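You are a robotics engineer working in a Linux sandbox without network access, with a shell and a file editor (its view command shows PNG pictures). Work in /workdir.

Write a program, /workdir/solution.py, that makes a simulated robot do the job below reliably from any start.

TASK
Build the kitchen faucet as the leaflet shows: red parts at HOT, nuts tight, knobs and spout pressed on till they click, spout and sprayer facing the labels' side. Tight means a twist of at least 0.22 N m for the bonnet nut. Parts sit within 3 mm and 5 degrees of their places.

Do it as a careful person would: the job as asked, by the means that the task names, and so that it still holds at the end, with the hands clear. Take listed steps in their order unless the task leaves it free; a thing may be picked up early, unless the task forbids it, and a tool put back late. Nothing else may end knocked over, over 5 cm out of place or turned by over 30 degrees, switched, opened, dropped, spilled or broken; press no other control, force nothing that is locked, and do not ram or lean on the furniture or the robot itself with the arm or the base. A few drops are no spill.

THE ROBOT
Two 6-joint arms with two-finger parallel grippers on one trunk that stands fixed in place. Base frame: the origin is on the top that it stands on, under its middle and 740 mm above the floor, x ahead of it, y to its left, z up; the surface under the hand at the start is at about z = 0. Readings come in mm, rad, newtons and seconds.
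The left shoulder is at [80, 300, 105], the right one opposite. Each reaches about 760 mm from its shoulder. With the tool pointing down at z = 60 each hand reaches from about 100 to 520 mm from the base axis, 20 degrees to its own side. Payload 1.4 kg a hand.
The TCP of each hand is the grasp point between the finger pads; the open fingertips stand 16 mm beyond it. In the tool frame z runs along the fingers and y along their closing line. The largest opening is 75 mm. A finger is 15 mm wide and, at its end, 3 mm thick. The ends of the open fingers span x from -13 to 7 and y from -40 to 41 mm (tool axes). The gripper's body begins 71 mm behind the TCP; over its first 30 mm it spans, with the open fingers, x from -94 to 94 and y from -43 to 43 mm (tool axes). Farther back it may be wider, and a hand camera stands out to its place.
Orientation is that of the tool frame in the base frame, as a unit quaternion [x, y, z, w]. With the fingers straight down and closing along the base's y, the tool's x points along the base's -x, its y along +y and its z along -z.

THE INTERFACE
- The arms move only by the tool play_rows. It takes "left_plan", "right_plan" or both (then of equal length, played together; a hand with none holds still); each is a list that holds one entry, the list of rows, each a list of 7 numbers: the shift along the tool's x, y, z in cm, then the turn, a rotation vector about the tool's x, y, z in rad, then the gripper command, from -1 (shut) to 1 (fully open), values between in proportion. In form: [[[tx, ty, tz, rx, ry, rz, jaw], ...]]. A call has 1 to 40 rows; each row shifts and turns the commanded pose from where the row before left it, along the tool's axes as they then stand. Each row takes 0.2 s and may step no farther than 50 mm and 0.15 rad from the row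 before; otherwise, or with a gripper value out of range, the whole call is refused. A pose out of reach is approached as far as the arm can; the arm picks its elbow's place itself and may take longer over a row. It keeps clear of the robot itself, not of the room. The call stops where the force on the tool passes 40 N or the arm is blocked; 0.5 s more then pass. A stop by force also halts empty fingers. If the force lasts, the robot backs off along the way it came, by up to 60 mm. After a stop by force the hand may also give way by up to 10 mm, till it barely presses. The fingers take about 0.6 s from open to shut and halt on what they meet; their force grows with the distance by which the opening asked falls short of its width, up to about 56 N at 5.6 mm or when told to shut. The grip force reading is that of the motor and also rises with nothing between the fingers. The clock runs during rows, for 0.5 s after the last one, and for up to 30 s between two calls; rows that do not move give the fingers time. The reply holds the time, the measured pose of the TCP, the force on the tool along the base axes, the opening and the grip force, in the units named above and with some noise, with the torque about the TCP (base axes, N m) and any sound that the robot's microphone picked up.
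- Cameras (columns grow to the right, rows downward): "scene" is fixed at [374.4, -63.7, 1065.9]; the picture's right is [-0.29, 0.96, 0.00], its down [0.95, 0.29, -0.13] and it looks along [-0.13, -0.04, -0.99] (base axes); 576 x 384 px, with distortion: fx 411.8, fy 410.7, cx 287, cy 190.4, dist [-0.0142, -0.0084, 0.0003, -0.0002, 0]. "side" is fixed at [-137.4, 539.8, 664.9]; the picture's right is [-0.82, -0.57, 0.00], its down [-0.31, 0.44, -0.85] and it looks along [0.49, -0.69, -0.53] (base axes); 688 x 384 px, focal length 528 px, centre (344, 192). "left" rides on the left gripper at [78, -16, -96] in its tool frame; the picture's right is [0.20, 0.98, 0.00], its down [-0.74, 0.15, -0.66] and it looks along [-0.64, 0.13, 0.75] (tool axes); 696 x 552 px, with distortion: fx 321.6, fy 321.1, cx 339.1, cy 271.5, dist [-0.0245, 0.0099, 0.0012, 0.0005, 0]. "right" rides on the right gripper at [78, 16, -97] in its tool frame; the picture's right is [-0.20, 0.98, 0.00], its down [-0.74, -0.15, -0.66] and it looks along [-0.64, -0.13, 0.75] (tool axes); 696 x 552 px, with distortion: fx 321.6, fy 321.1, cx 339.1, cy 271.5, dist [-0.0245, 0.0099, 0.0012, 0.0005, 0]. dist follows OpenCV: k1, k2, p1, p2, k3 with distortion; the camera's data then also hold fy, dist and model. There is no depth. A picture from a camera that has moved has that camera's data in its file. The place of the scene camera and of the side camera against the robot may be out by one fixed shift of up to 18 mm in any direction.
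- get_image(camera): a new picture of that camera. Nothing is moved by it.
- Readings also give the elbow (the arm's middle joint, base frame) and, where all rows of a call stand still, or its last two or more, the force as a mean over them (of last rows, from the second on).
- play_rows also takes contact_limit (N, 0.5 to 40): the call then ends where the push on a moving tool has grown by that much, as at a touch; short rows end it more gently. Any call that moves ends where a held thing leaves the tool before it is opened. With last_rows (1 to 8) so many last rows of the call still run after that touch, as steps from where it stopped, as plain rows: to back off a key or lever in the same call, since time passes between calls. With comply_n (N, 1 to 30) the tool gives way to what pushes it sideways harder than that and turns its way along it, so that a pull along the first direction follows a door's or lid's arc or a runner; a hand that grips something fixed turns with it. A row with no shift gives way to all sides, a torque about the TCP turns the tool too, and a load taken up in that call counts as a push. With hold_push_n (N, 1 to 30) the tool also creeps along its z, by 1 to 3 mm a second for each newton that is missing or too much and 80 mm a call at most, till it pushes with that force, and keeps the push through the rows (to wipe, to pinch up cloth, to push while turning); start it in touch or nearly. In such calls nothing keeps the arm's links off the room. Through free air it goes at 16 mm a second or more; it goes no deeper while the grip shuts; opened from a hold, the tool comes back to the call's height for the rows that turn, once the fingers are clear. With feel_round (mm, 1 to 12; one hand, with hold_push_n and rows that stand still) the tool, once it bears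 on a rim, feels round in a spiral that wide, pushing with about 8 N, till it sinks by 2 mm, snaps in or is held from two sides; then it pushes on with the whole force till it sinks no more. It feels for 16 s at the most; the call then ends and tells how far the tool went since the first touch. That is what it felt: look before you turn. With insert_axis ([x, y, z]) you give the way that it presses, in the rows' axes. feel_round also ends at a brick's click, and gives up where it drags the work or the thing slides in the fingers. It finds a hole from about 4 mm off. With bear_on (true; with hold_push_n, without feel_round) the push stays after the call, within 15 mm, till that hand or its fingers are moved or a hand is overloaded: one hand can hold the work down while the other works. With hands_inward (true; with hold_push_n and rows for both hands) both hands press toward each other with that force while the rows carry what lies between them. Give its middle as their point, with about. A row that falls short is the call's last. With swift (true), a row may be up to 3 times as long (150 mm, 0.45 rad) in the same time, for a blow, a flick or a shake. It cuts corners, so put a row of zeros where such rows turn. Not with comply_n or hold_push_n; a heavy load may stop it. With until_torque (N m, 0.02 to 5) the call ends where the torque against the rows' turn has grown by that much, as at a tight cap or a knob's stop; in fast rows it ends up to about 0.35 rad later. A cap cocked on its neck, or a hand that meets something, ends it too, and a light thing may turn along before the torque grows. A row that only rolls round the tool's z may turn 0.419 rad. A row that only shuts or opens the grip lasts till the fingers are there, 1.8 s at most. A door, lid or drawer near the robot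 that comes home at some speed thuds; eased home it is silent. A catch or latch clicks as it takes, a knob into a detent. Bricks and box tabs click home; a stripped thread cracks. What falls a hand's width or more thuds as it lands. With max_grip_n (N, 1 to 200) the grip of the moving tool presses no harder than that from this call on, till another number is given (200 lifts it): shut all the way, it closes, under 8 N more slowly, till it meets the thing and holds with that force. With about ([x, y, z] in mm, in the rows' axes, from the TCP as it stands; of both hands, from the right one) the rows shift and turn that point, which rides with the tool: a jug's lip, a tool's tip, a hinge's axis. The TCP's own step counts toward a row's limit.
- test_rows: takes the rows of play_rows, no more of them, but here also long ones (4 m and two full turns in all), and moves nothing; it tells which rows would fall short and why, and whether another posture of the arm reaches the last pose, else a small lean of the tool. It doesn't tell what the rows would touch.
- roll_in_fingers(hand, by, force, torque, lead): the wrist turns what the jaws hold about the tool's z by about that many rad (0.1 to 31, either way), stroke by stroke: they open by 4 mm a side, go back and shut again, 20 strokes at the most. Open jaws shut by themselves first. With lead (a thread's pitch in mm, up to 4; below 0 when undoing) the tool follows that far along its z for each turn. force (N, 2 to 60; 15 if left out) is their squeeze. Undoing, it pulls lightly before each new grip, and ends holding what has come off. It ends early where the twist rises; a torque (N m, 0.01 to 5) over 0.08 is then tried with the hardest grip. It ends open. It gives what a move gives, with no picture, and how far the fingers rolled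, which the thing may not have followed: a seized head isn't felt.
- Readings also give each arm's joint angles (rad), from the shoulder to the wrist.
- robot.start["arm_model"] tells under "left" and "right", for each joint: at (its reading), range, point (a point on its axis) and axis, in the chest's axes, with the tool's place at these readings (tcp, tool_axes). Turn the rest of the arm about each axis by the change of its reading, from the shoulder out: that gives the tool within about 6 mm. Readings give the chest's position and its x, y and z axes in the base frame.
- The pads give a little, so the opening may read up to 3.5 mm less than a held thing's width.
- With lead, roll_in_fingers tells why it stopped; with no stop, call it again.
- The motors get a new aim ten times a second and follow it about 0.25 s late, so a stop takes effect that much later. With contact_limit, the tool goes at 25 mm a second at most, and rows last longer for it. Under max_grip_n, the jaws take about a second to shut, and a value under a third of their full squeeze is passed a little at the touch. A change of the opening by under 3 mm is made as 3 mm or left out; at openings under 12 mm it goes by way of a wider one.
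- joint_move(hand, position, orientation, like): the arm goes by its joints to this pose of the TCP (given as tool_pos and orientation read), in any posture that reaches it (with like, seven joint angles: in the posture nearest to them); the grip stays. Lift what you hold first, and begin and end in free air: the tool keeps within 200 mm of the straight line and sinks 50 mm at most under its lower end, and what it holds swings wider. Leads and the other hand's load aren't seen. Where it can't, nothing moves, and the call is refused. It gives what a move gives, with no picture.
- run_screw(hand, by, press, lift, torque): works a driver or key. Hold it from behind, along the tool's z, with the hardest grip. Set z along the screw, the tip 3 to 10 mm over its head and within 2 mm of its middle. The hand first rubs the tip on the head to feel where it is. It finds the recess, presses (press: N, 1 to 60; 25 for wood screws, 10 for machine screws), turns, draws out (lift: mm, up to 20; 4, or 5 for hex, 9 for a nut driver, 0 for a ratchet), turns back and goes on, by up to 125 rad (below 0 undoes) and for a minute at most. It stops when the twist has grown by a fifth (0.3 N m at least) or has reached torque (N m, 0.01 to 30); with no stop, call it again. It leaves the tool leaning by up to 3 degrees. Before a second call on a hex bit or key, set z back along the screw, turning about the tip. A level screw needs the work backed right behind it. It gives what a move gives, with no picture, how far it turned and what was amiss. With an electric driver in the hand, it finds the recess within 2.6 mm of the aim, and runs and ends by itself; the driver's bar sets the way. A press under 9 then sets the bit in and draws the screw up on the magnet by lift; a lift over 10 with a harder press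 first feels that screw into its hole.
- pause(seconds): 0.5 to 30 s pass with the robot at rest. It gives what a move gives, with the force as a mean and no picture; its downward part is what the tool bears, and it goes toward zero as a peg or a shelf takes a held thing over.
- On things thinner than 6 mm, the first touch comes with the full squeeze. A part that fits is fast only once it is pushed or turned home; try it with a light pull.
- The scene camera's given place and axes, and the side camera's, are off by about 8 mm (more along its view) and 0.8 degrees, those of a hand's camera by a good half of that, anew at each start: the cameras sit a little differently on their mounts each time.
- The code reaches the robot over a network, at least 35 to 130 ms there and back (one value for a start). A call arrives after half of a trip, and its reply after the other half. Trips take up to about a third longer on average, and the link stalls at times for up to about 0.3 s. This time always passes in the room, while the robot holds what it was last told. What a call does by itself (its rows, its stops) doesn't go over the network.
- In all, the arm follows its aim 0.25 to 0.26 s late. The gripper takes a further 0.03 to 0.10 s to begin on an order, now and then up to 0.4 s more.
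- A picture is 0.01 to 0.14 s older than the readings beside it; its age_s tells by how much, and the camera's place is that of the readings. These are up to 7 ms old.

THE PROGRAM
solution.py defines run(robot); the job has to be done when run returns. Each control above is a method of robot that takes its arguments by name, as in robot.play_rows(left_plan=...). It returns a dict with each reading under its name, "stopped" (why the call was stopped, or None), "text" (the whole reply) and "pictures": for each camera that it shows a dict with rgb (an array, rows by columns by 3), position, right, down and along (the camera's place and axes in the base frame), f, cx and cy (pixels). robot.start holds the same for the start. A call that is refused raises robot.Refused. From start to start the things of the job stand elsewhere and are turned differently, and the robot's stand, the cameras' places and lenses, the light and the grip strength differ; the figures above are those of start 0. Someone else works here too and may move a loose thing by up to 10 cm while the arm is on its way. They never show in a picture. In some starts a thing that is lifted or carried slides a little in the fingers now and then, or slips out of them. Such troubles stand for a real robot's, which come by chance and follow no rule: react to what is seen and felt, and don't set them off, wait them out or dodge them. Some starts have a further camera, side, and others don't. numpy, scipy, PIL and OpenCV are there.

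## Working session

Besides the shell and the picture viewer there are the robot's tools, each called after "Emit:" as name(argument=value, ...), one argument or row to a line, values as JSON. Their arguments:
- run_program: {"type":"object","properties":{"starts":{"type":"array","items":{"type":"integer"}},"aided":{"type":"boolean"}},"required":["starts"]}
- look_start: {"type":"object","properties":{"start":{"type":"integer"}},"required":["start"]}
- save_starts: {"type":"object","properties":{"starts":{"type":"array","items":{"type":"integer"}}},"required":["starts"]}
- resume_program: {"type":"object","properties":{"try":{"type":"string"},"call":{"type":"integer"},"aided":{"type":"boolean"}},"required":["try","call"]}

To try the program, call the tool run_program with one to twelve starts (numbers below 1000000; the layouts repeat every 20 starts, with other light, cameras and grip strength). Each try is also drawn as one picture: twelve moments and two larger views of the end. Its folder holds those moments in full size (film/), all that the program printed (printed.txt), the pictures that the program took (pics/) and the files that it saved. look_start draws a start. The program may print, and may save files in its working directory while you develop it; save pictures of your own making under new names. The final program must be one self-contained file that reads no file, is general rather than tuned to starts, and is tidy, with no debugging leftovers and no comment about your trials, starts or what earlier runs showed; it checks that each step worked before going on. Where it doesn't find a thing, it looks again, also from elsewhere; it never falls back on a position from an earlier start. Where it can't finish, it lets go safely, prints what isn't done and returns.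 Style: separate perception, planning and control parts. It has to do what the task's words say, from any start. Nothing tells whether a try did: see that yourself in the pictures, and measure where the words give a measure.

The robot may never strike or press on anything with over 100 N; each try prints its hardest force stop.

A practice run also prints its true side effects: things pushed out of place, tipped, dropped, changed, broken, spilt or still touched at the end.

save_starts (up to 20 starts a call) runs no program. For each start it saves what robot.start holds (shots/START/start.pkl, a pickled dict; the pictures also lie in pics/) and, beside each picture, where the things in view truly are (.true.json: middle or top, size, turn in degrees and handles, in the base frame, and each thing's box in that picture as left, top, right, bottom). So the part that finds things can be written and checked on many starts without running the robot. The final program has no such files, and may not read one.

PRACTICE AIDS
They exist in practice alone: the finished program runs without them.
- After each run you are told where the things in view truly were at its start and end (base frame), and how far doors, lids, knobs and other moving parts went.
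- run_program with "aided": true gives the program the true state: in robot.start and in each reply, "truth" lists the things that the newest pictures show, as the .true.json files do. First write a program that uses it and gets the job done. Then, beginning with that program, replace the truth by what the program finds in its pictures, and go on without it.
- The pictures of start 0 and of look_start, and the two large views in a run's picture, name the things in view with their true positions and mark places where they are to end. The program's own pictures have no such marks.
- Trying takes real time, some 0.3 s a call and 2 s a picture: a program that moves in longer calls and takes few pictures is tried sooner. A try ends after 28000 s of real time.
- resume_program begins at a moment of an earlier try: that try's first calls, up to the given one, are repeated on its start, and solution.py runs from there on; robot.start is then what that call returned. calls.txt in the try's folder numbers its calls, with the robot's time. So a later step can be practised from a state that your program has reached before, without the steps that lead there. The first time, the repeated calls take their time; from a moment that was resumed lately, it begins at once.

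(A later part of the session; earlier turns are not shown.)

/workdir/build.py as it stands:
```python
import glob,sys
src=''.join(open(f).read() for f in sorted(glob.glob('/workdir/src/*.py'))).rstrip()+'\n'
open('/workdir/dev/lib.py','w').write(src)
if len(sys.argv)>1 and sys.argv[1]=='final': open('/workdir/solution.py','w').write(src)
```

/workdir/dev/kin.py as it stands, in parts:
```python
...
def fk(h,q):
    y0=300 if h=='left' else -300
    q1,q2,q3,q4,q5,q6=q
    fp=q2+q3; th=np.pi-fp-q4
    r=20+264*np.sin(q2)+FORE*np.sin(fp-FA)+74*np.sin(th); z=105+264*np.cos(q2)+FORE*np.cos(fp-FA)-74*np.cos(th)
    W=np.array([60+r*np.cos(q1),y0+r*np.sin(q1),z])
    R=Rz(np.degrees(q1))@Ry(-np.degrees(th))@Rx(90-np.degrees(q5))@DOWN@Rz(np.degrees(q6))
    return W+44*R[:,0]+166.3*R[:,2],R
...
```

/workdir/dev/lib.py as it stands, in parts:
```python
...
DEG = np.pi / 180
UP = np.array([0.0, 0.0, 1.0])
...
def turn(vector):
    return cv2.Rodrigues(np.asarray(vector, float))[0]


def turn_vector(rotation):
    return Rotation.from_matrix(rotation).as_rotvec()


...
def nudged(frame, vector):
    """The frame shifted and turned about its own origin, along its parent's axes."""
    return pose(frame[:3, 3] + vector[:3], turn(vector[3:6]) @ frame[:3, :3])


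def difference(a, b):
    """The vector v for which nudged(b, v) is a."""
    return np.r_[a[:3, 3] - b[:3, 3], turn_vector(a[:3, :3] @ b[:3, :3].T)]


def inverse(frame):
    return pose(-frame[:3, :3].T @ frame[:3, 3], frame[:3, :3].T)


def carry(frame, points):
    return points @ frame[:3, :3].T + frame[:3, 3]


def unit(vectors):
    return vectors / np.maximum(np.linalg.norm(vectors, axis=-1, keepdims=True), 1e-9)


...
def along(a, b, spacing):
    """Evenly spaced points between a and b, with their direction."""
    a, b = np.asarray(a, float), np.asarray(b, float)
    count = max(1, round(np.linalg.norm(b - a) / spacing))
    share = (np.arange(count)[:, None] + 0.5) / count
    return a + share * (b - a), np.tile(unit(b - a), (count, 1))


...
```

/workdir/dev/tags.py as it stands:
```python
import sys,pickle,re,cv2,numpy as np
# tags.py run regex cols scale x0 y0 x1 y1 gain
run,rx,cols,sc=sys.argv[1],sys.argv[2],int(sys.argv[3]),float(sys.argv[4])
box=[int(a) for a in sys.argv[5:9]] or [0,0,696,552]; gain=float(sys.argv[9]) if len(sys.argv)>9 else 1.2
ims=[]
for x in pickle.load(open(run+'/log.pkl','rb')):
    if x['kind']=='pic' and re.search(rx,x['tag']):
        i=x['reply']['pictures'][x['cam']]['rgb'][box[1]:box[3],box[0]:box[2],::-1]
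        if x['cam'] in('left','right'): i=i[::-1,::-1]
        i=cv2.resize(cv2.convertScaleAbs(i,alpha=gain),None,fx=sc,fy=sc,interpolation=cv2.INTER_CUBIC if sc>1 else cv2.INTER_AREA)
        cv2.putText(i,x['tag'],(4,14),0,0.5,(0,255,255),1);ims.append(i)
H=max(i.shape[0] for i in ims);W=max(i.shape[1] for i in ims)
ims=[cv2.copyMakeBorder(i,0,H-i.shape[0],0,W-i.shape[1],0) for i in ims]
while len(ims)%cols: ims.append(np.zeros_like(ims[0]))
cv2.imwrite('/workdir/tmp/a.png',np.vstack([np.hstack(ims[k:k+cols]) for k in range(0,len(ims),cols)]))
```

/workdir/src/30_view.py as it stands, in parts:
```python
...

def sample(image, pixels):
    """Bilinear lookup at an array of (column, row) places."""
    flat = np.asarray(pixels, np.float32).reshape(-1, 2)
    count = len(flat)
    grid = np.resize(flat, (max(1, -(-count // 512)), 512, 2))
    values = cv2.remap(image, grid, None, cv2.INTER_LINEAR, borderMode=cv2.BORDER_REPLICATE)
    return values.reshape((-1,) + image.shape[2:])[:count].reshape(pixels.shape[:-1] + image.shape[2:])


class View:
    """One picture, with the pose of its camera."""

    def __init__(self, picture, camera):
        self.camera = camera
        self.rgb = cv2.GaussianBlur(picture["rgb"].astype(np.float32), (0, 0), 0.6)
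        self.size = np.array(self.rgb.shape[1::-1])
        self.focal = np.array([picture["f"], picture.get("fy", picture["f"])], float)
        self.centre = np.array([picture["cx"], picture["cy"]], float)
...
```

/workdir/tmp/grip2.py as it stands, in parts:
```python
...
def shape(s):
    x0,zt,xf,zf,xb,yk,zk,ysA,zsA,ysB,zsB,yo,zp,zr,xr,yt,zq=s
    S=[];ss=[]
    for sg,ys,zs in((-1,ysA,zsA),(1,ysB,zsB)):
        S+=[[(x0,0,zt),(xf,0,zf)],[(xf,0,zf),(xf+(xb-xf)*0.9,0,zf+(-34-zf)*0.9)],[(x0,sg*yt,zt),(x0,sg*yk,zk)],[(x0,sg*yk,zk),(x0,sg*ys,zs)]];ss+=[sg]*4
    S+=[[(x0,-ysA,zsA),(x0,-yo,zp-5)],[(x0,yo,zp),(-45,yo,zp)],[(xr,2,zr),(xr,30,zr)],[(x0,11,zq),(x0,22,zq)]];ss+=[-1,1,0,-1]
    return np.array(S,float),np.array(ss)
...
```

```bash
cd /workdir
cat > src/15_solids.py <<'EOF'

# ======================================================================================
# Solids: each gives its distance from points, points on its skin, and the edges seen from an eye
# ======================================================================================

def ring_of(radius, height, spacing, centre=(0.0, 0.0)):
    angles = np.linspace(0, 2 * np.pi, max(6, round(2 * np.pi * radius / spacing)), endpoint=False)
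    outward = np.c_[np.cos(angles), np.sin(angles), 0 * angles]
    return radius * outward + [centre[0], centre[1], height], outward


def stacked(pairs):
    pairs = list(pairs) + [(np.zeros((0, 3)),) * 2]
    return np.vstack([p for p, _ in pairs]), np.vstack([d for _, d in pairs])


class Lathe:
    """A solid of revolution about z. The (radius, height) corners run outward along its bottom, then up."""
    CELL, RIM = 0.25, 8.0

    def __init__(self, corners, colour, frame=np.eye(4)):
        self.corners, self.colour, self.frame = np.array(corners, float), colour, frame
        self.sides = np.roll(self.corners, -1, 0) - self.corners
        self.facing = unit(self.sides[:, ::-1] * [1, -1])
        self.on_axis = (self.corners[:, 0] == 0) & (self.sides[:, 0] == 0)
        self.low = np.array([0.0, self.corners[:, 1].min() - self.RIM])
        self.high = self.corners.max(0) + self.RIM
        self.field = None

    def signed_field(self):
        grid = np.stack(np.meshgrid(*[np.arange(a, b + self.CELL, self.CELL)
                                      for a, b in zip(self.low, self.high)]), -1)
        nearest, within = np.full(grid.shape[:2], np.inf), np.zeros(grid.shape[:2], bool)
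        for corner, side in zip(self.corners[~self.on_axis], self.sides[~self.on_axis]):
            offset = grid - corner
            share = np.clip(offset @ side / (side @ side), 0, 1)
            nearest = np.minimum(nearest, np.linalg.norm(offset - share[..., None] * side, axis=2))
            if side[1]:
                level = offset[..., 1] / side[1]
                within ^= ((offset[..., 1] < 0) != (offset[..., 1] < side[1])) & (offset[..., 0] < level * side[0])
        return np.where(within, -nearest, nearest).astype(np.float32)

    def distance(self, points):
        if self.field is None:
            self.field = self.signed_field()
        place = np.stack([np.hypot(points[..., 0], points[..., 1]), points[..., 2]], -1)
        held = np.clip(place, self.low, self.high)
        return sample(self.field, (held - self.low) / self.CELL) + np.linalg.norm(place - held, axis=-1)

    def skin(self, spacing):
        places = [along(c, c + s, spacing)[0] for c, s in zip(self.corners[~self.on_axis], self.sides[~self.on_axis])]
        return np.vstack([ring_of(r, z, spacing)[0] for r, z in np.vstack(places)])

    def edges(self, eye, spacing):
        found, reach, bearing = [], np.hypot(eye[0], eye[1]) + 1e-6, np.arctan2(eye[1], eye[0])
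        for k, (radius, height) in enumerate(self.corners):
            before, after = self.facing[k - 1], self.facing[k]
            if radius > 0:
                points, outward = ring_of(radius, height, spacing)
                sight = np.c_[np.sum((eye - points) * outward, 1), eye[2] - points[:, 2]]
                a, b = sight @ before > 0, sight @ after > 0
                convex = before[0] * after[1] - before[1] * after[0] > 0
                keep = (a != b) & convex | (a & b) & (before @ after < 0.6)
                found.append((points[keep], np.cross(UP, outward[keep])))
            if after[0] > 0.2:
                cosine = (radius - after[1] * (eye[2] - height) / after[0]) / reach
                for sign in (-1, 1) if abs(cosine) < 1 else ():
                    angle = bearing + sign * np.arccos(cosine)
                    ends = [(r * np.cos(angle), r * np.sin(angle), z)
                            for r, z in (self.corners[k], self.corners[k] + self.sides[k])]
                    found.append(along(*ends, spacing))
        return stacked(found)


class Slab:
    """A box between two heights, with rounded upright corners and round holes (x, y, radius)."""

    def __init__(self, x, y, z, colour, rounding=0.0, holes=(), frame=np.eye(4)):
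        self.middle, self.half = np.mean([x, y, z], 1), np.ptp([x, y, z], axis=1) / 2
        self.z, self.colour, self.rounding, self.holes, self.frame = z, colour, rounding, holes, frame

    def distance(self, points):
        over = np.abs(points - self.middle) - self.half
        flat = over[..., :2] + self.rounding
        side = np.linalg.norm(np.maximum(flat, 0), axis=-1) + np.minimum(flat.max(-1), 0) - self.rounding
        for x, y, radius in self.holes:
            side = np.maximum(side, radius - np.hypot(points[..., 0] - x, points[..., 1] - y))
        both = np.stack([side, over[..., 2]], -1)
        return np.linalg.norm(np.maximum(both, 0), axis=-1) + np.minimum(both.max(-1), 0)

    def border(self, height, spacing):
        signs = np.array([[1, 1], [-1, 1], [-1, -1], [1, -1]])
        cores = np.c_[self.middle[:2] + signs * (self.half[:2] - self.rounding), [height] * 4]
        found = []
        for k, outward in enumerate(np.array([[0, 1, 0], [-1, 0, 0], [0, -1, 0], [1, 0, 0.0]])):
            found.append(along(*(cores[[k, (k + 1) % 4]] + self.rounding * outward), spacing))
            if self.rounding:
                points, outward = ring_of(self.rounding, height, spacing, cores[k])
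                keep = np.all(outward[:, :2] * signs[k] > 0, 1)
                found.append((points[keep], np.cross(UP, outward[keep])))
        return stacked(found)

    def skin(self, spacing):
        axes = [np.linspace(m - h, m + h, max(2, round(2 * h / spacing) + 1)) for m, h in zip(self.middle, self.half)]
        grid = np.stack(np.meshgrid(*axes), -1).reshape(-1, 3)
        return grid[np.abs(self.distance(grid)) < 0.01]

    def edges(self, eye, spacing):
        found = [self.border(height, spacing) for height in self.z]
        for x, y, radius in self.holes:
            points, outward = ring_of(radius, self.z[int(eye[2] > self.middle[2])], spacing, (x, y))
            found.append((points, np.cross(UP, outward)))
        return stacked(found)


class Tube:
    """A round tube along a line of points."""

    def __init__(self, line, radius, colour, frame=np.eye(4)):
        self.line, self.radius, self.colour, self.frame = np.array(line, float), radius, colour, frame

    def distance(self, points):
        nearest = np.full(points.shape[:-1], np.inf)
        for a, b in zip(self.line, self.line[1:]):
            share = np.clip((points - a) @ (b - a) / np.sum((b - a) ** 2), 0, 1)
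            nearest = np.minimum(nearest, np.linalg.norm(points - a - share[..., None] * (b - a), axis=-1))
        return nearest - self.radius

    def core(self, spacing):
        return stacked(along(a, b, spacing) for a, b in zip(self.line, self.line[1:]))

    def skin(self, spacing):
        middles, directions = self.core(spacing)
        across = unit(np.cross(directions, [0.3, 1.0, 0.1]))
        return np.vstack([middles + self.radius * (c * across + s * np.cross(directions, across))
                          for c, s, _ in ring_of(self.radius, 0, spacing)[1]])

    def edges(self, eye, spacing):
        middles, directions = self.core(spacing)
        sight = eye - middles
        sight -= np.sum(sight * directions, 1, keepdims=True) * directions
        cosine = np.minimum(self.radius / np.linalg.norm(sight, axis=1, keepdims=True), 1)
        across = unit(np.cross(directions, sight)) * np.sqrt(1 - cosine ** 2)
        return stacked((middles + self.radius * (cosine * unit(sight) + sign * across), directions) for sign in (-1, 1))


class Shape:
    """A rigid thing made of solids."""
    STEPS = np.r_[0.0, 0.6, 1.2, 2.0, np.geomspace(3, 200, 36)]

    def __init__(self, *solids):
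        self.solids = solids
        self.inward = [inverse(s.frame) for s in solids]
        points = self.skin(6.0)
        self.middle = (points.min(0) + points.max(0)) / 2
        self.radius = np.linalg.norm(points - self.middle, axis=1).max() + 3
        self.box = points.min(0) - 3, points.max(0) + 3

    def skin(self, spacing, colour=None):
        return np.vstack([carry(s.frame, s.skin(spacing)) for s in self.solids if colour in (None, s.colour)])

    def distance(self, points, limit=20.0):
        """The signed distance of each point, or the limit where it is farther."""
        out = np.full(points.shape[:-1], float(limit))
        near = np.all((points > self.box[0] - limit) & (points < self.box[1] + limit), axis=-1)
        if near.any():
            out[near] = np.min([s.distance(carry(inward, points[near]))
                                for s, inward in zip(self.solids, self.inward)] + [out[near]], 0)
        return out

    def hides(self, points, eye, margin=-0.2):
        """Whether the shape stands between each point and the eye."""
        sight = eye - points
        steps = np.minimum(self.STEPS[:, None], np.linalg.norm(sight, axis=1))
        return (self.distance(points + steps[..., None] * unit(sight), max(margin, 0) + 1) < margin).any(0)

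    def edges(self, eye, spacing):
        found = [(s.frame, s.edges(carry(inward, eye), spacing)) for s, inward in zip(self.solids, self.inward)]
        points, directions = stacked((carry(f, p), d @ f[:3, :3].T) for f, (p, d) in found)
        keep = ~self.hides(points, eye)
        return points[keep], directions[keep]

EOF
python3 - <<'EOF'
s=open('/workdir/src/30_view.py').read()
a=s.index('def sample(');b=s.index('class View')
open('/workdir/src/10_geometry.py','a').write('\n'+s[a:b].rstrip()+'\n\n')
open('/workdir/src/30_view.py','w').write(s[:a]+s[b:])
EOF
cat > src/22_arm_model.py <<'EOF'

# ======================================================================================
# The robot's arms and grippers
# ======================================================================================

HANDS = ("left", "right")
SIDE = {"left": 1.0, "right": -1.0}
FULL_GAP = 75.0
UPPER_ARM, FOREARM, FOREARM_BEND = 264.0, np.hypot(245.0, 60.0), np.arctan2(60.0, 245.0)
WRIST_LINK, WRIST_IN_TOOL = 74.0, np.array([-44.0, 0.0, -166.3])
JOINT_LOW = np.array([-2.58, -1.536, 0.035, -1.536, 0.035, -2.059])
JOINT_HIGH = np.array([2.58, 2.059, 3.054, 1.536, 3.107, 2.059])
POINTING_DOWN = np.diag([-1.0, 1.0, -1.0])


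def aim(yaw, pitch=0.0):
    """The tool's rotation with the fingers down, leaning by pitch toward the heading yaw, closing level."""
    return turn((0, 0, yaw)) @ turn((0, -pitch, 0)) @ POINTING_DOWN


def about_axis(axis, angles):
    out = np.zeros(np.shape(angles) + (3, 3))
    i, j = (axis + 1) % 3, (axis + 2) % 3
    out[..., axis, axis] = 1
    out[..., i, i] = out[..., j, j] = np.cos(angles)
    out[..., j, i], out[..., i, j] = np.sin(angles), -np.sin(angles)
    return out


def links(hand, joints):
    """Shoulder, elbow and the two wrist points, and the tool's pose, for one or many sets of joint angles."""
    swing, shoulder, elbow, pitch, yaw, roll = np.moveaxis(joints, -1, 0)
    lean = np.pi - shoulder - elbow - pitch
    outward = np.stack([np.cos(swing), np.sin(swing), 0 * swing], -1)
    points = [np.array([60.0, 300.0 * SIDE[hand], 105.0]) + 20 * outward]
    for length, angle in ((UPPER_ARM, shoulder), (FOREARM, shoulder + elbow - FOREARM_BEND), (WRIST_LINK, np.pi - lean)):
        points.append(points[-1] + length * (np.sin(angle)[..., None] * outward + np.cos(angle)[..., None] * UP))
    tool = np.zeros(np.shape(swing) + (4, 4))
    tool[..., :3, :3] = (about_axis(2, swing) @ about_axis(1, -lean) @ about_axis(0, np.pi / 2 - yaw)
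                         @ POINTING_DOWN @ about_axis(2, roll))
    tool[..., :3, 3], tool[..., 3, 3] = points[-1] - tool[..., :3, :3] @ WRIST_IN_TOOL, 1
    return np.stack(points, -2), tool


def tool_pose(hand, joints):
    return links(hand, joints)[1]


def joints_for(hand, tool):
    """The joint angles, elbow up, for one or many poses of the tool; not a number where out of reach."""
    wrist = tool[..., :3, 3] + tool[..., :3, :3] @ WRIST_IN_TOOL - [60.0, 300.0 * SIDE[hand], 105.0]
    swing = np.arctan2(wrist[..., 1], wrist[..., 0])
    local = about_axis(2, -swing) @ tool[..., :3, :3]
    x, z = local[..., 0], local[..., 2]
    lean = np.arctan2(z[..., 0], -z[..., 2])
    out = np.hypot(wrist[..., 0], wrist[..., 1]) - 20 - WRIST_LINK * np.sin(lean)
    up = wrist[..., 2] + WRIST_LINK * np.cos(lean)
    span = np.hypot(out, up)
    cosine = (UPPER_ARM ** 2 + span ** 2 - FOREARM ** 2) / (2 * UPPER_ARM * span)
    shoulder = np.arctan2(out, up) - np.arccos(np.where(np.abs(cosine) <= 1, cosine, np.nan))
    forearm = np.arctan2(out - UPPER_ARM * np.sin(shoulder), up - UPPER_ARM * np.cos(shoulder)) % (2 * np.pi) + FOREARM_BEND
    rest = -np.stack([np.cos(lean), 0 * lean, np.sin(lean)], -1)
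    roll = np.arctan2(np.sum(np.cross(rest, x) * z, -1), np.sum(rest * x, -1))
    return np.stack([swing, shoulder, forearm - shoulder, np.pi - forearm - lean,
                     np.arccos(np.clip(z[..., 1], -1, 1)), roll], -1)


def joint_room(joints):
    """How far the nearest joint is from its end."""
    return np.nan_to_num(np.minimum(joints - JOINT_LOW, JOINT_HIGH - joints).min(-1), nan=-1.0)


def mirrored(hand, points):
    """Points of the right gripper, placed on the given one; the left is its mirror image."""
    return np.asarray(points, float) * [1, -SIDE[hand], 1]


def finger_edges(hand, gap):
    """The fingers' straight edges that the hand's own camera sees against the background."""
    lines = [[(6, gap / 2 + 24.9, -61.8), (-45, gap / 2 + 24.9, -61.8)]]
    for side in (-1, 1):
        pad = [(6, 0, 15.7), (-7.8, 0, 15.1), (-39, 0, -29.1)]
        back = [(6, 2.3, 15.7), (6, 7.3, -12.1), (6, 22, -46.7)]
        for corners in (pad, back):
            corners = (np.array(corners) + [0, gap / 2, 0]) * [1, side, 1]
            lines += zip(corners, corners[1:])
    ends = mirrored(hand, lines)
    return stacked(along(0.85 * a + 0.15 * b, 0.15 * a + 0.85 * b, 2.0) for a, b in ends)


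def gripper_pieces(hand, gap):
    """The corners of the convex pieces of a gripper, in the tool's frame."""
    levels = [(15.7, -7.8, 2.3), (-12.1, -27, 7.3), (-34, -43, 17), (-47, -60, 22), (-61, -96, 25), (-68, -96, 25)]
    pieces = [[(x, side * (gap / 2 + y), z) for z, back, thickness in pair for x in (6, back) for y in (0, thickness)]
              for side in (-1, 1) for pair in zip(levels, levels[1:])]
    for xs, ys, zs in (((6, -30), (-gap / 2, 30 - gap / 2), (-61, -70)), ((-2, -92), (-46, 46), (-66, -88)),
                       ((-10, -100), (-32, 32), (-88, -118))):
        pieces.append([(x, y, z) for x in xs for y in ys for z in zs])
    return [mirrored(hand, piece) for piece in pieces]

EOF
python3 build.py; cat > tmp/m.py <<'EOF'
import sys;sys.path.insert(0,'dev')
from lib import *
import kin
q=np.random.uniform([-1,-.5,1,0,.8,-2],[1,1,2.2,1.5,2.2,2],(5,6))
T=tool_pose('left',q);print(abs(joints_for('left',T)-q).max(),abs(kin.fk('left',q[0])[0]-T[0,:3,3]).max(),abs(kin.fk('left',q[0])[1]-T[0,:3,:3]).max())
EOF
python3 tmp/m.py
cat > dev/ex.py <<'EOF'
import pickle, numpy as np, time
from lib import *
np.set_printoptions(precision=2,suppress=True,linewidth=200)
def P(p,yaw=0,pitch=0): return pose(p,aim(yaw*DEG,pitch*DEG))
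class Ex:
    def __init__(s,robot):
        s.r=robot; s.last=robot.start; s.log=[]; s.jaw={h:s.last[h+'_finger_gap']/37.5-1 if s.last[h+'_finger_force']<5 else -1. for h in HANDS}; s.truth=robot.start.get('truth')
        s.jaw={h:min(1.,v) for h,v in s.jaw.items()}
        s.cmd={h:s.pose(h) for h in HANDS}
    def pose(s,h): return pose(s.last[h+'_tool_pos'],Rotation.from_quat(s.last[h+'_orientation']).as_matrix())
    def note(s,r,kind,**k):
        if 'left_tool_pos' in r: s.last=r
        if r.get('truth'): s.truth=r['truth']
        s.log.append(dict(kind=kind,reply=r,**k)); return r
    def follow(s,h,path,**k):
        for i in range(0,len(path),40):
            rows=[];c0=s.cmd[h]
            for T in path[i:i+40]:
                D=inverse(s.cmd[h])@T;rows.append([*map(float,D[:3,3]/10),*map(float,turn_vector(D[:3,:3])),s.jaw[h]]);s.cmd[h]=T
            r=s.note(s.r.play_rows(**{h+'_plan':[rows]},**k),'rows',h=h,rows=rows,cmd=s.cmd[h],cmd0=c0,opts=k)
            extra=[l for l in r['text'].split('\n') if not l.startswith(('clock','left_','right_','chest')) and 'joints allow' not in l]
            if extra: print('   >>',extra)
            if r['stopped'] or 'out of reach' in r['text']: s.cmd[h]=s.pose(h); break
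        return r
    def go(s,h,T,step=30.,fine=0,quiet=False,**k):
        a=s.cmd[h];d=difference(T,a);n=max(1,int(np.ceil(max(np.linalg.norm(d[:3])/step,np.linalg.norm(d[3:])/0.12))))
        path=[nudged(a,d*i/n) for i in range(1,n+1)]
        if joint_room(joints_for(h,np.array(path))).min()<0:
            q0,q1=joints_for(h,a),joints_for(h,T)
            if joint_room(q1)<0: print('unreachable',h,T[:3,3],q1); return None
            n=int(max(np.abs(q1-q0).max()/0.05,2)); path=[tool_pose(h,q0+(q1-q0)*i/n) for i in range(1,n+1)]
        r=s.follow(h,path,**k)
        for i in range(fine): r=s.follow(h,[nudged(s.cmd[h],0.7*difference(T,s.pose(h)))])
        d=difference(s.pose(h),T)
        if not quiet: print(h,T[:3,3],'err',d[:3],d[3:]/DEG,'F',r[h+'_force'],'gap',r[h+'_finger_gap'])
        return r
    def grip(s,h,mm,**k):
        s.jaw[h]=float(np.clip(mm/37.5-1,-1,1))
        r=s.follow(h,[s.cmd[h]],**k); print('grip',mm,r[h+'_finger_gap'],r[h+'_finger_force']); return r
    def shot(s,c,tag=''):
        r=s.r.get_image(camera=c)
        s.note(r,'pic',cam=c,tag=tag,state={k:v for k,v in s.last.items() if k!='pictures'}); return r['pictures'][c]
    def thing(s,name,k=0): return [t for t in s.truth if t['name']==name][k]
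    def save(s): pickle.dump(s.log,open('log.pkl','wb'))
EOF
cat > solution.py <<'EOF'
import sys; sys.path.insert(0,'/workdir/dev')
from ex import *
def run(robot):
    e=Ex(robot)
    try: body(e)
    finally: e.save()
def body(e):
    r,l='right','left'
    e.go(r,P([380,-240,150],0,5)); e.shot(r,'b0')
    e.go(r,P([330,-220,150],0,5)); e.shot(r,'b1')
    e.go(r,P([300,-230,150],-30,20)); e.shot(r,'s0')
    e.go(r,P([370,-260,150],-50,30)); e.shot(r,'s1')
    e.go(r,P([440,-290,130],-60,30)); e.shot(r,'s2')
    e.go(r,P([440,-260,200],-60,40)); e.shot(r,'s3')
    e.go(r,P([300,-260,290],-20,45)); e.shot(r,'s4')
    e.go(r,P([330,-420,290],-20,32)); e.shot(r,'s5')
    e.go(r,P([420,-420,290],-30,36)); e.shot(r,'s5b')
    e.go(r,P([250,-400,270],-20,50)); e.shot(r,'s6')
    e.go(r,P([240,-400,190],-20,55)); e.shot(r,'s7')
    e.go(r,P([240,-560,260],10,45)); e.shot(r,'s8')
    e.go(r,P([350,-620,260],0,45)); e.shot(r,'s9')
    e.go(r,P([380,-590,160],0,40)); e.shot(r,'s10')
    e.go(r,P([350,-620,280],0,45))
    e.go(r,P([250,-400,290],-20,50))
    e.go(r,P([260,-250,200],10,25)); e.shot(r,'p0')
    e.go(r,P([230,-160,130],40,0)); e.shot(r,'p1')
    e.go(r,P([230,-160,130],90,0)); e.shot(r,'p2')
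    e.go(r,P([219,-155,70],130,0),fine=1); e.shot(r,'p3')
    e.go(r,P([219,-155,24],130,0),fine=2); e.shot(r,'p4')
    e.grip(r,0,max_grip_n=40)
    e.go(r,P([219,-155,130],130,0)); e.shot(r,'p5')
    e.go(r,P([280,-120,150],90,0)); e.shot(r,'p6')
    e.go(r,P([300,-60,200],60,20)); e.shot(r,'p7')
    e.go(r,P([300,-60,290],60,70))
    e.go(l,P([300,290,170],-20,20))
    e.go(l,P([330,130,230],-80,60)); e.shot(l,'plate under')
    e.go(r,P([300,-60,290],60,95)); e.shot(l,'plate under2')
EOF
```

```text
4.440892098500626e-16 2.842170943040401e-14 1.1102230246251565e-16
```

Emit:
run_program(
  starts=[0],
)

```text
start 0: the program ran to its end; ended at 53 s after 55 calls; force stops 0; side effects: faucet plate is still touched; picture: runs/008_start0/film.png
truly, at the start (base frame, mm): deck plate middle [219.0, -155.0, 13.0], turned 130.0 degrees; red cartridge middle [63.0, -55.0, 27.0], turned 13.0 degrees; blue cartridge middle [349.0, 22.0, 27.0], turned -97.0 degrees; spout ring middle [233.0, -355.0, 8.0], turned -36.0 degrees; side sprayer middle [457.0, -458.0, 60.0], turned 77.0 degrees; bonnet nut middle [249.0, 62.0, 6.0], turned -86.0 degrees; red knob middle [441.0, -144.0, 19.0], turned -178.0 degrees; bonnet nut middle [363.0, 127.0, 6.0], turned -76.0 degrees; blue knob middle [452.0, 14.0, 19.0], turned 61.0 degrees; spout middle [352.0, -420.0, 101.0], turned 162.0 degrees; panel cover middle [345.0, 245.0, 30.0], turned -180.0 degrees; cover rest middle [345.0, 245.0, 9.0], turned -90.0 degrees; faucet leaflet middle [615.0, -228.0, 133.0], turned -91.0 degrees; parts holder middle [281.0, -461.0, 15.0], turned -108.0 degrees; panel leaflet middle [614.0, 520.0, 133.0], turned -90.0 degrees
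truly, at the end (base frame, mm): deck plate middle [303.0, -50.0, 281.0], turned -138.0 degrees; red cartridge middle [63.0, -55.0, 27.0], turned 13.0 degrees; blue cartridge middle [349.0, 22.0, 27.0], turned -97.0 degrees; spout ring middle [233.0, -355.0, 8.0], turned -36.0 degrees; side sprayer middle [457.0, -458.0, 60.0], turned 77.0 degrees; bonnet nut middle [249.0, 62.0, 6.0], turned -86.0 degrees; red knob middle [441.0, -144.0, 19.0], turned -178.0 degrees; bonnet nut middle [363.0, 127.0, 6.0], turned -76.0 degrees; blue knob middle [452.0, 14.0, 19.0], turned 61.0 degrees; spout middle [352.0, -420.0, 101.0], turned 162.0 degrees; panel cover middle [345.0, 245.0, 30.0], turned -180.0 degrees; cover rest middle [345.0, 245.0, 9.0], turned -90.0 degrees; faucet leaflet middle [615.0, -228.0, 133.0], turned -91.0 degrees
20.  150.] err [ 0.6  0.3 -1. ] [0.33 0.53 0.36] F [2.4, 1.6, -0.3] gap 75.0
right [ 300. -230.  150.] err [0.8 0.  0.2] [0.21 0.53 0.25] F [0.3, -0.1, 0.7] gap 75.0
right [ 370. -260.  150.] err [-4.   2.4 -0.9] [0.33 0.64 0.56] F [-1.5, -0.6, -1.9] gap 75.0
right [ 440. -290.  130.] err [-2.9  1.   3.2] [0.13 0.15 0.54] F [-2.4, -1.3, -1.9] gap 75.0
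right [ 440. -260.  200.] err [-1.3  0.2 -0.7] [0.26 0.01 0.04] F [-2.1, -2.2, -2.5] gap 75.0
right [ 300. -260.  290.] err [ 1.5 -0.7  1.8] [ 0.17 -0.71 -0.57] F [0.0, 0.2, 1.9] gap 75.0
right [ 330. -420.  290.] err [ 0.9  0.8 -1.5] [-0.26 -0.15 -0.08] F [-2.1, 1.0, -2.9] gap 75.0
right [ 420. -420.  290.] err [-4.5  3.  -1.3] [0.47 0.35 0.4 ] F [-2.5, 0.5, -2.4] gap 75.0
right [ 250. -400.  270.] err [ 1.2 -0.4  2.7] [-0.15 -0.34 -0.25] F [0.5, 0.9, 0.5] gap 75.0
right [ 240. -400.  190.] err [-0.5  0.1  2.8] [-0.07  0.37 -0.19] F [0.5, -0.6, 1.4] gap 75.0
unreachable right [ 240. -560.  260.] [-1.24  0.13  1.2   1.65  0.8  -1.35]
right [ 350. -620.  260.] err [-0.6  2.1  0. ] [-0.23  0.33 -0.34] F [-1.3, 2.7, -2.5] gap 75.0
right [ 380. -590.  160.] err [-0.8 -0.7 -0.7] [0.35 0.01 0.37] F [0.5, -1.6, 1.4] gap 75.0
right [ 350. -620.  280.] err [-0.9  2.1  3.5] [-0.32  0.48 -0.13] F [-1.5, 3.2, -3.3] gap 75.0
right [ 250. -400.  290.] err [ 2.3 -1.   5.3] [-0.49 -0.6   0.39] F [0.2, -0.2, 1.4] gap 75.0
right [ 260. -250.  200.] err [0.4 0.4 2.7] [-0.16 -0.52 -0.06] F [1.3, -0.6, 1.7] gap 75.0
right [ 230. -160.  130.] err [ 0.  -0.5 -0.3] [-0.18 -0.19 -0.38] F [-1.4, -1.4, -1.5] gap 75.0
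right [ 230. -160.  130.] err [1.7 2.1 0.8] [-0.   -0.32 -0.49] F [1.2, 0.5, 0.8] gap 75.0
right [ 219. -155.   70.] err [-0.2  0.5  0.5] [0.05 0.1  0.46] F [0.2, -0.5, 0.0] gap 75.0
right [ 219. -155.   24.] err [ 0.4  0.3 -0.4] [ 0.05  0.1  -0.05] F [1.8, 1.1, 0.1] gap 75.0
grip 0 53.5 33.2
right [ 219. -155.  130.] err [-0.8 -1.5 -4.1] [-0.73  0.59 -0.16] F [0.5, 0.8, -2.6] gap 53.5
right [ 280. -120.  150.] err [-1.9 -0.1 -1.6] [0.08 0.08 0.65] F [-1.6, -1.1, -2.2] gap 53.5
right [300. -60. 200.] err [-1.9 -1.8 -8.3] [-1.51  1.16  0.34] F [-0.9, -0.5, -2.1] gap 53.5
right [300. -60. 290.] err [-2.4 -1.8 -6.6] [-1.17  1.14 -0.15] F [-0.2, 0.4, 1.9] gap 53.5
left [300. 290. 170.] err [-0.8  1.1  0.4] [0.22 0.21 0.39] F [1.3, -0.5, 0.6] gap 75.0
left [330. 130. 230.] err [-1.2  2.5 -2.5] [0.35 0.46 0.81] F [0.2, 0.3, 0.4] gap 75.0
right [300. -60. 290.] err [ 0.   0.3 -7.6] [-0.85  1.51 -0.08] F [1.8, 0.5, -0.5] gap 53.5
```

```bash
cd /workdir; ls; ls src dev tmp runs; cat solution.py
```

```text
build.py
dev
mont.py
pics
runs
shots
solution.py
src
start0
tmp
dev:
__pycache__
ex.py
kin.py
lib.py
sfm.py
tags.py
viz.py

runs:
002_start3
003_start3
004_start0
005_start0
008_start0

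src:
00_head.py
10_geometry.py
15_solids.py
22_arm_model.py
30_view.py

tmp:
a.png
fit.py
grip.pkl
grip.py
grip2.py
k.py
m.py
sc0.png
sc1.png
sc2.png
sc3.png
import sys; sys.path.insert(0,'/workdir/dev')
from ex import *
def run(robot):
    e=Ex(robot)
    try: body(e)
    finally: e.save()
def body(e):
    r,l='right','left'
    e.go(r,P([380,-240,150],0,5)); e.shot(r,'b0')
    e.go(r,P([330,-220,150],0,5)); e.shot(r,'b1')
    e.go(r,P([300,-230,150],-30,20)); e.shot(r,'s0')
    e.go(r,P([370,-260,150],-50,30)); e.shot(r,'s1')
    e.go(r,P([440,-290,130],-60,30)); e.shot(r,'s2')
    e.go(r,P([440,-260,200],-60,40)); e.shot(r,'s3')
    e.go(r,P([300,-260,290],-20,45)); e.shot(r,'s4')
    e.go(r,P([330,-420,290],-20,32)); e.shot(r,'s5')
    e.go(r,P([420,-420,290],-30,36)); e.shot(r,'s5b')
    e.go(r,P([250,-400,270],-20,50)); e.shot(r,'s6')
    e.go(r,P([240,-400,190],-20,55)); e.shot(r,'s7')
    e.go(r,P([240,-560,260],10,45)); e.shot(r,'s8')
    e.go(r,P([350,-620,260],0,45)); e.shot(r,'s9')
    e.go(r,P([380,-590,160],0,40)); e.shot(r,'s10')
    e.go(r,P([350,-620,280],0,45))
    e.go(r,P([250,-400,290],-20,50))
    e.go(r,P([260,-250,200],10,25)); e.shot(r,'p0')
    e.go(r,P([230,-160,130],40,0)); e.shot(r,'p1')
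    e.go(r,P([230,-160,130],90,0)); e.shot(r,'p2')
    e.go(r,P([219,-155,70],130,0),fine=1); e.shot(r,'p3')
    e.go(r,P([219,-155,24],130,0),fine=2); e.shot(r,'p4')
    e.grip(r,0,max_grip_n=40)
    e.go(r,P([219,-155,130],130,0)); e.shot(r,'p5')
    e.go(r,P([280,-120,150],90,0)); e.shot(r,'p6')
    e.go(r,P([300,-60,200],60,20)); e.shot(r,'p7')
    e.go(r,P([300,-60,290],60,70))
    e.go(l,P([300,290,170],-20,20))
    e.go(l,P([330,130,230],-80,60)); e.shot(l,'plate under')
    e.go(r,P([300,-60,290],60,95)); e.shot(l,'plate under2')
```

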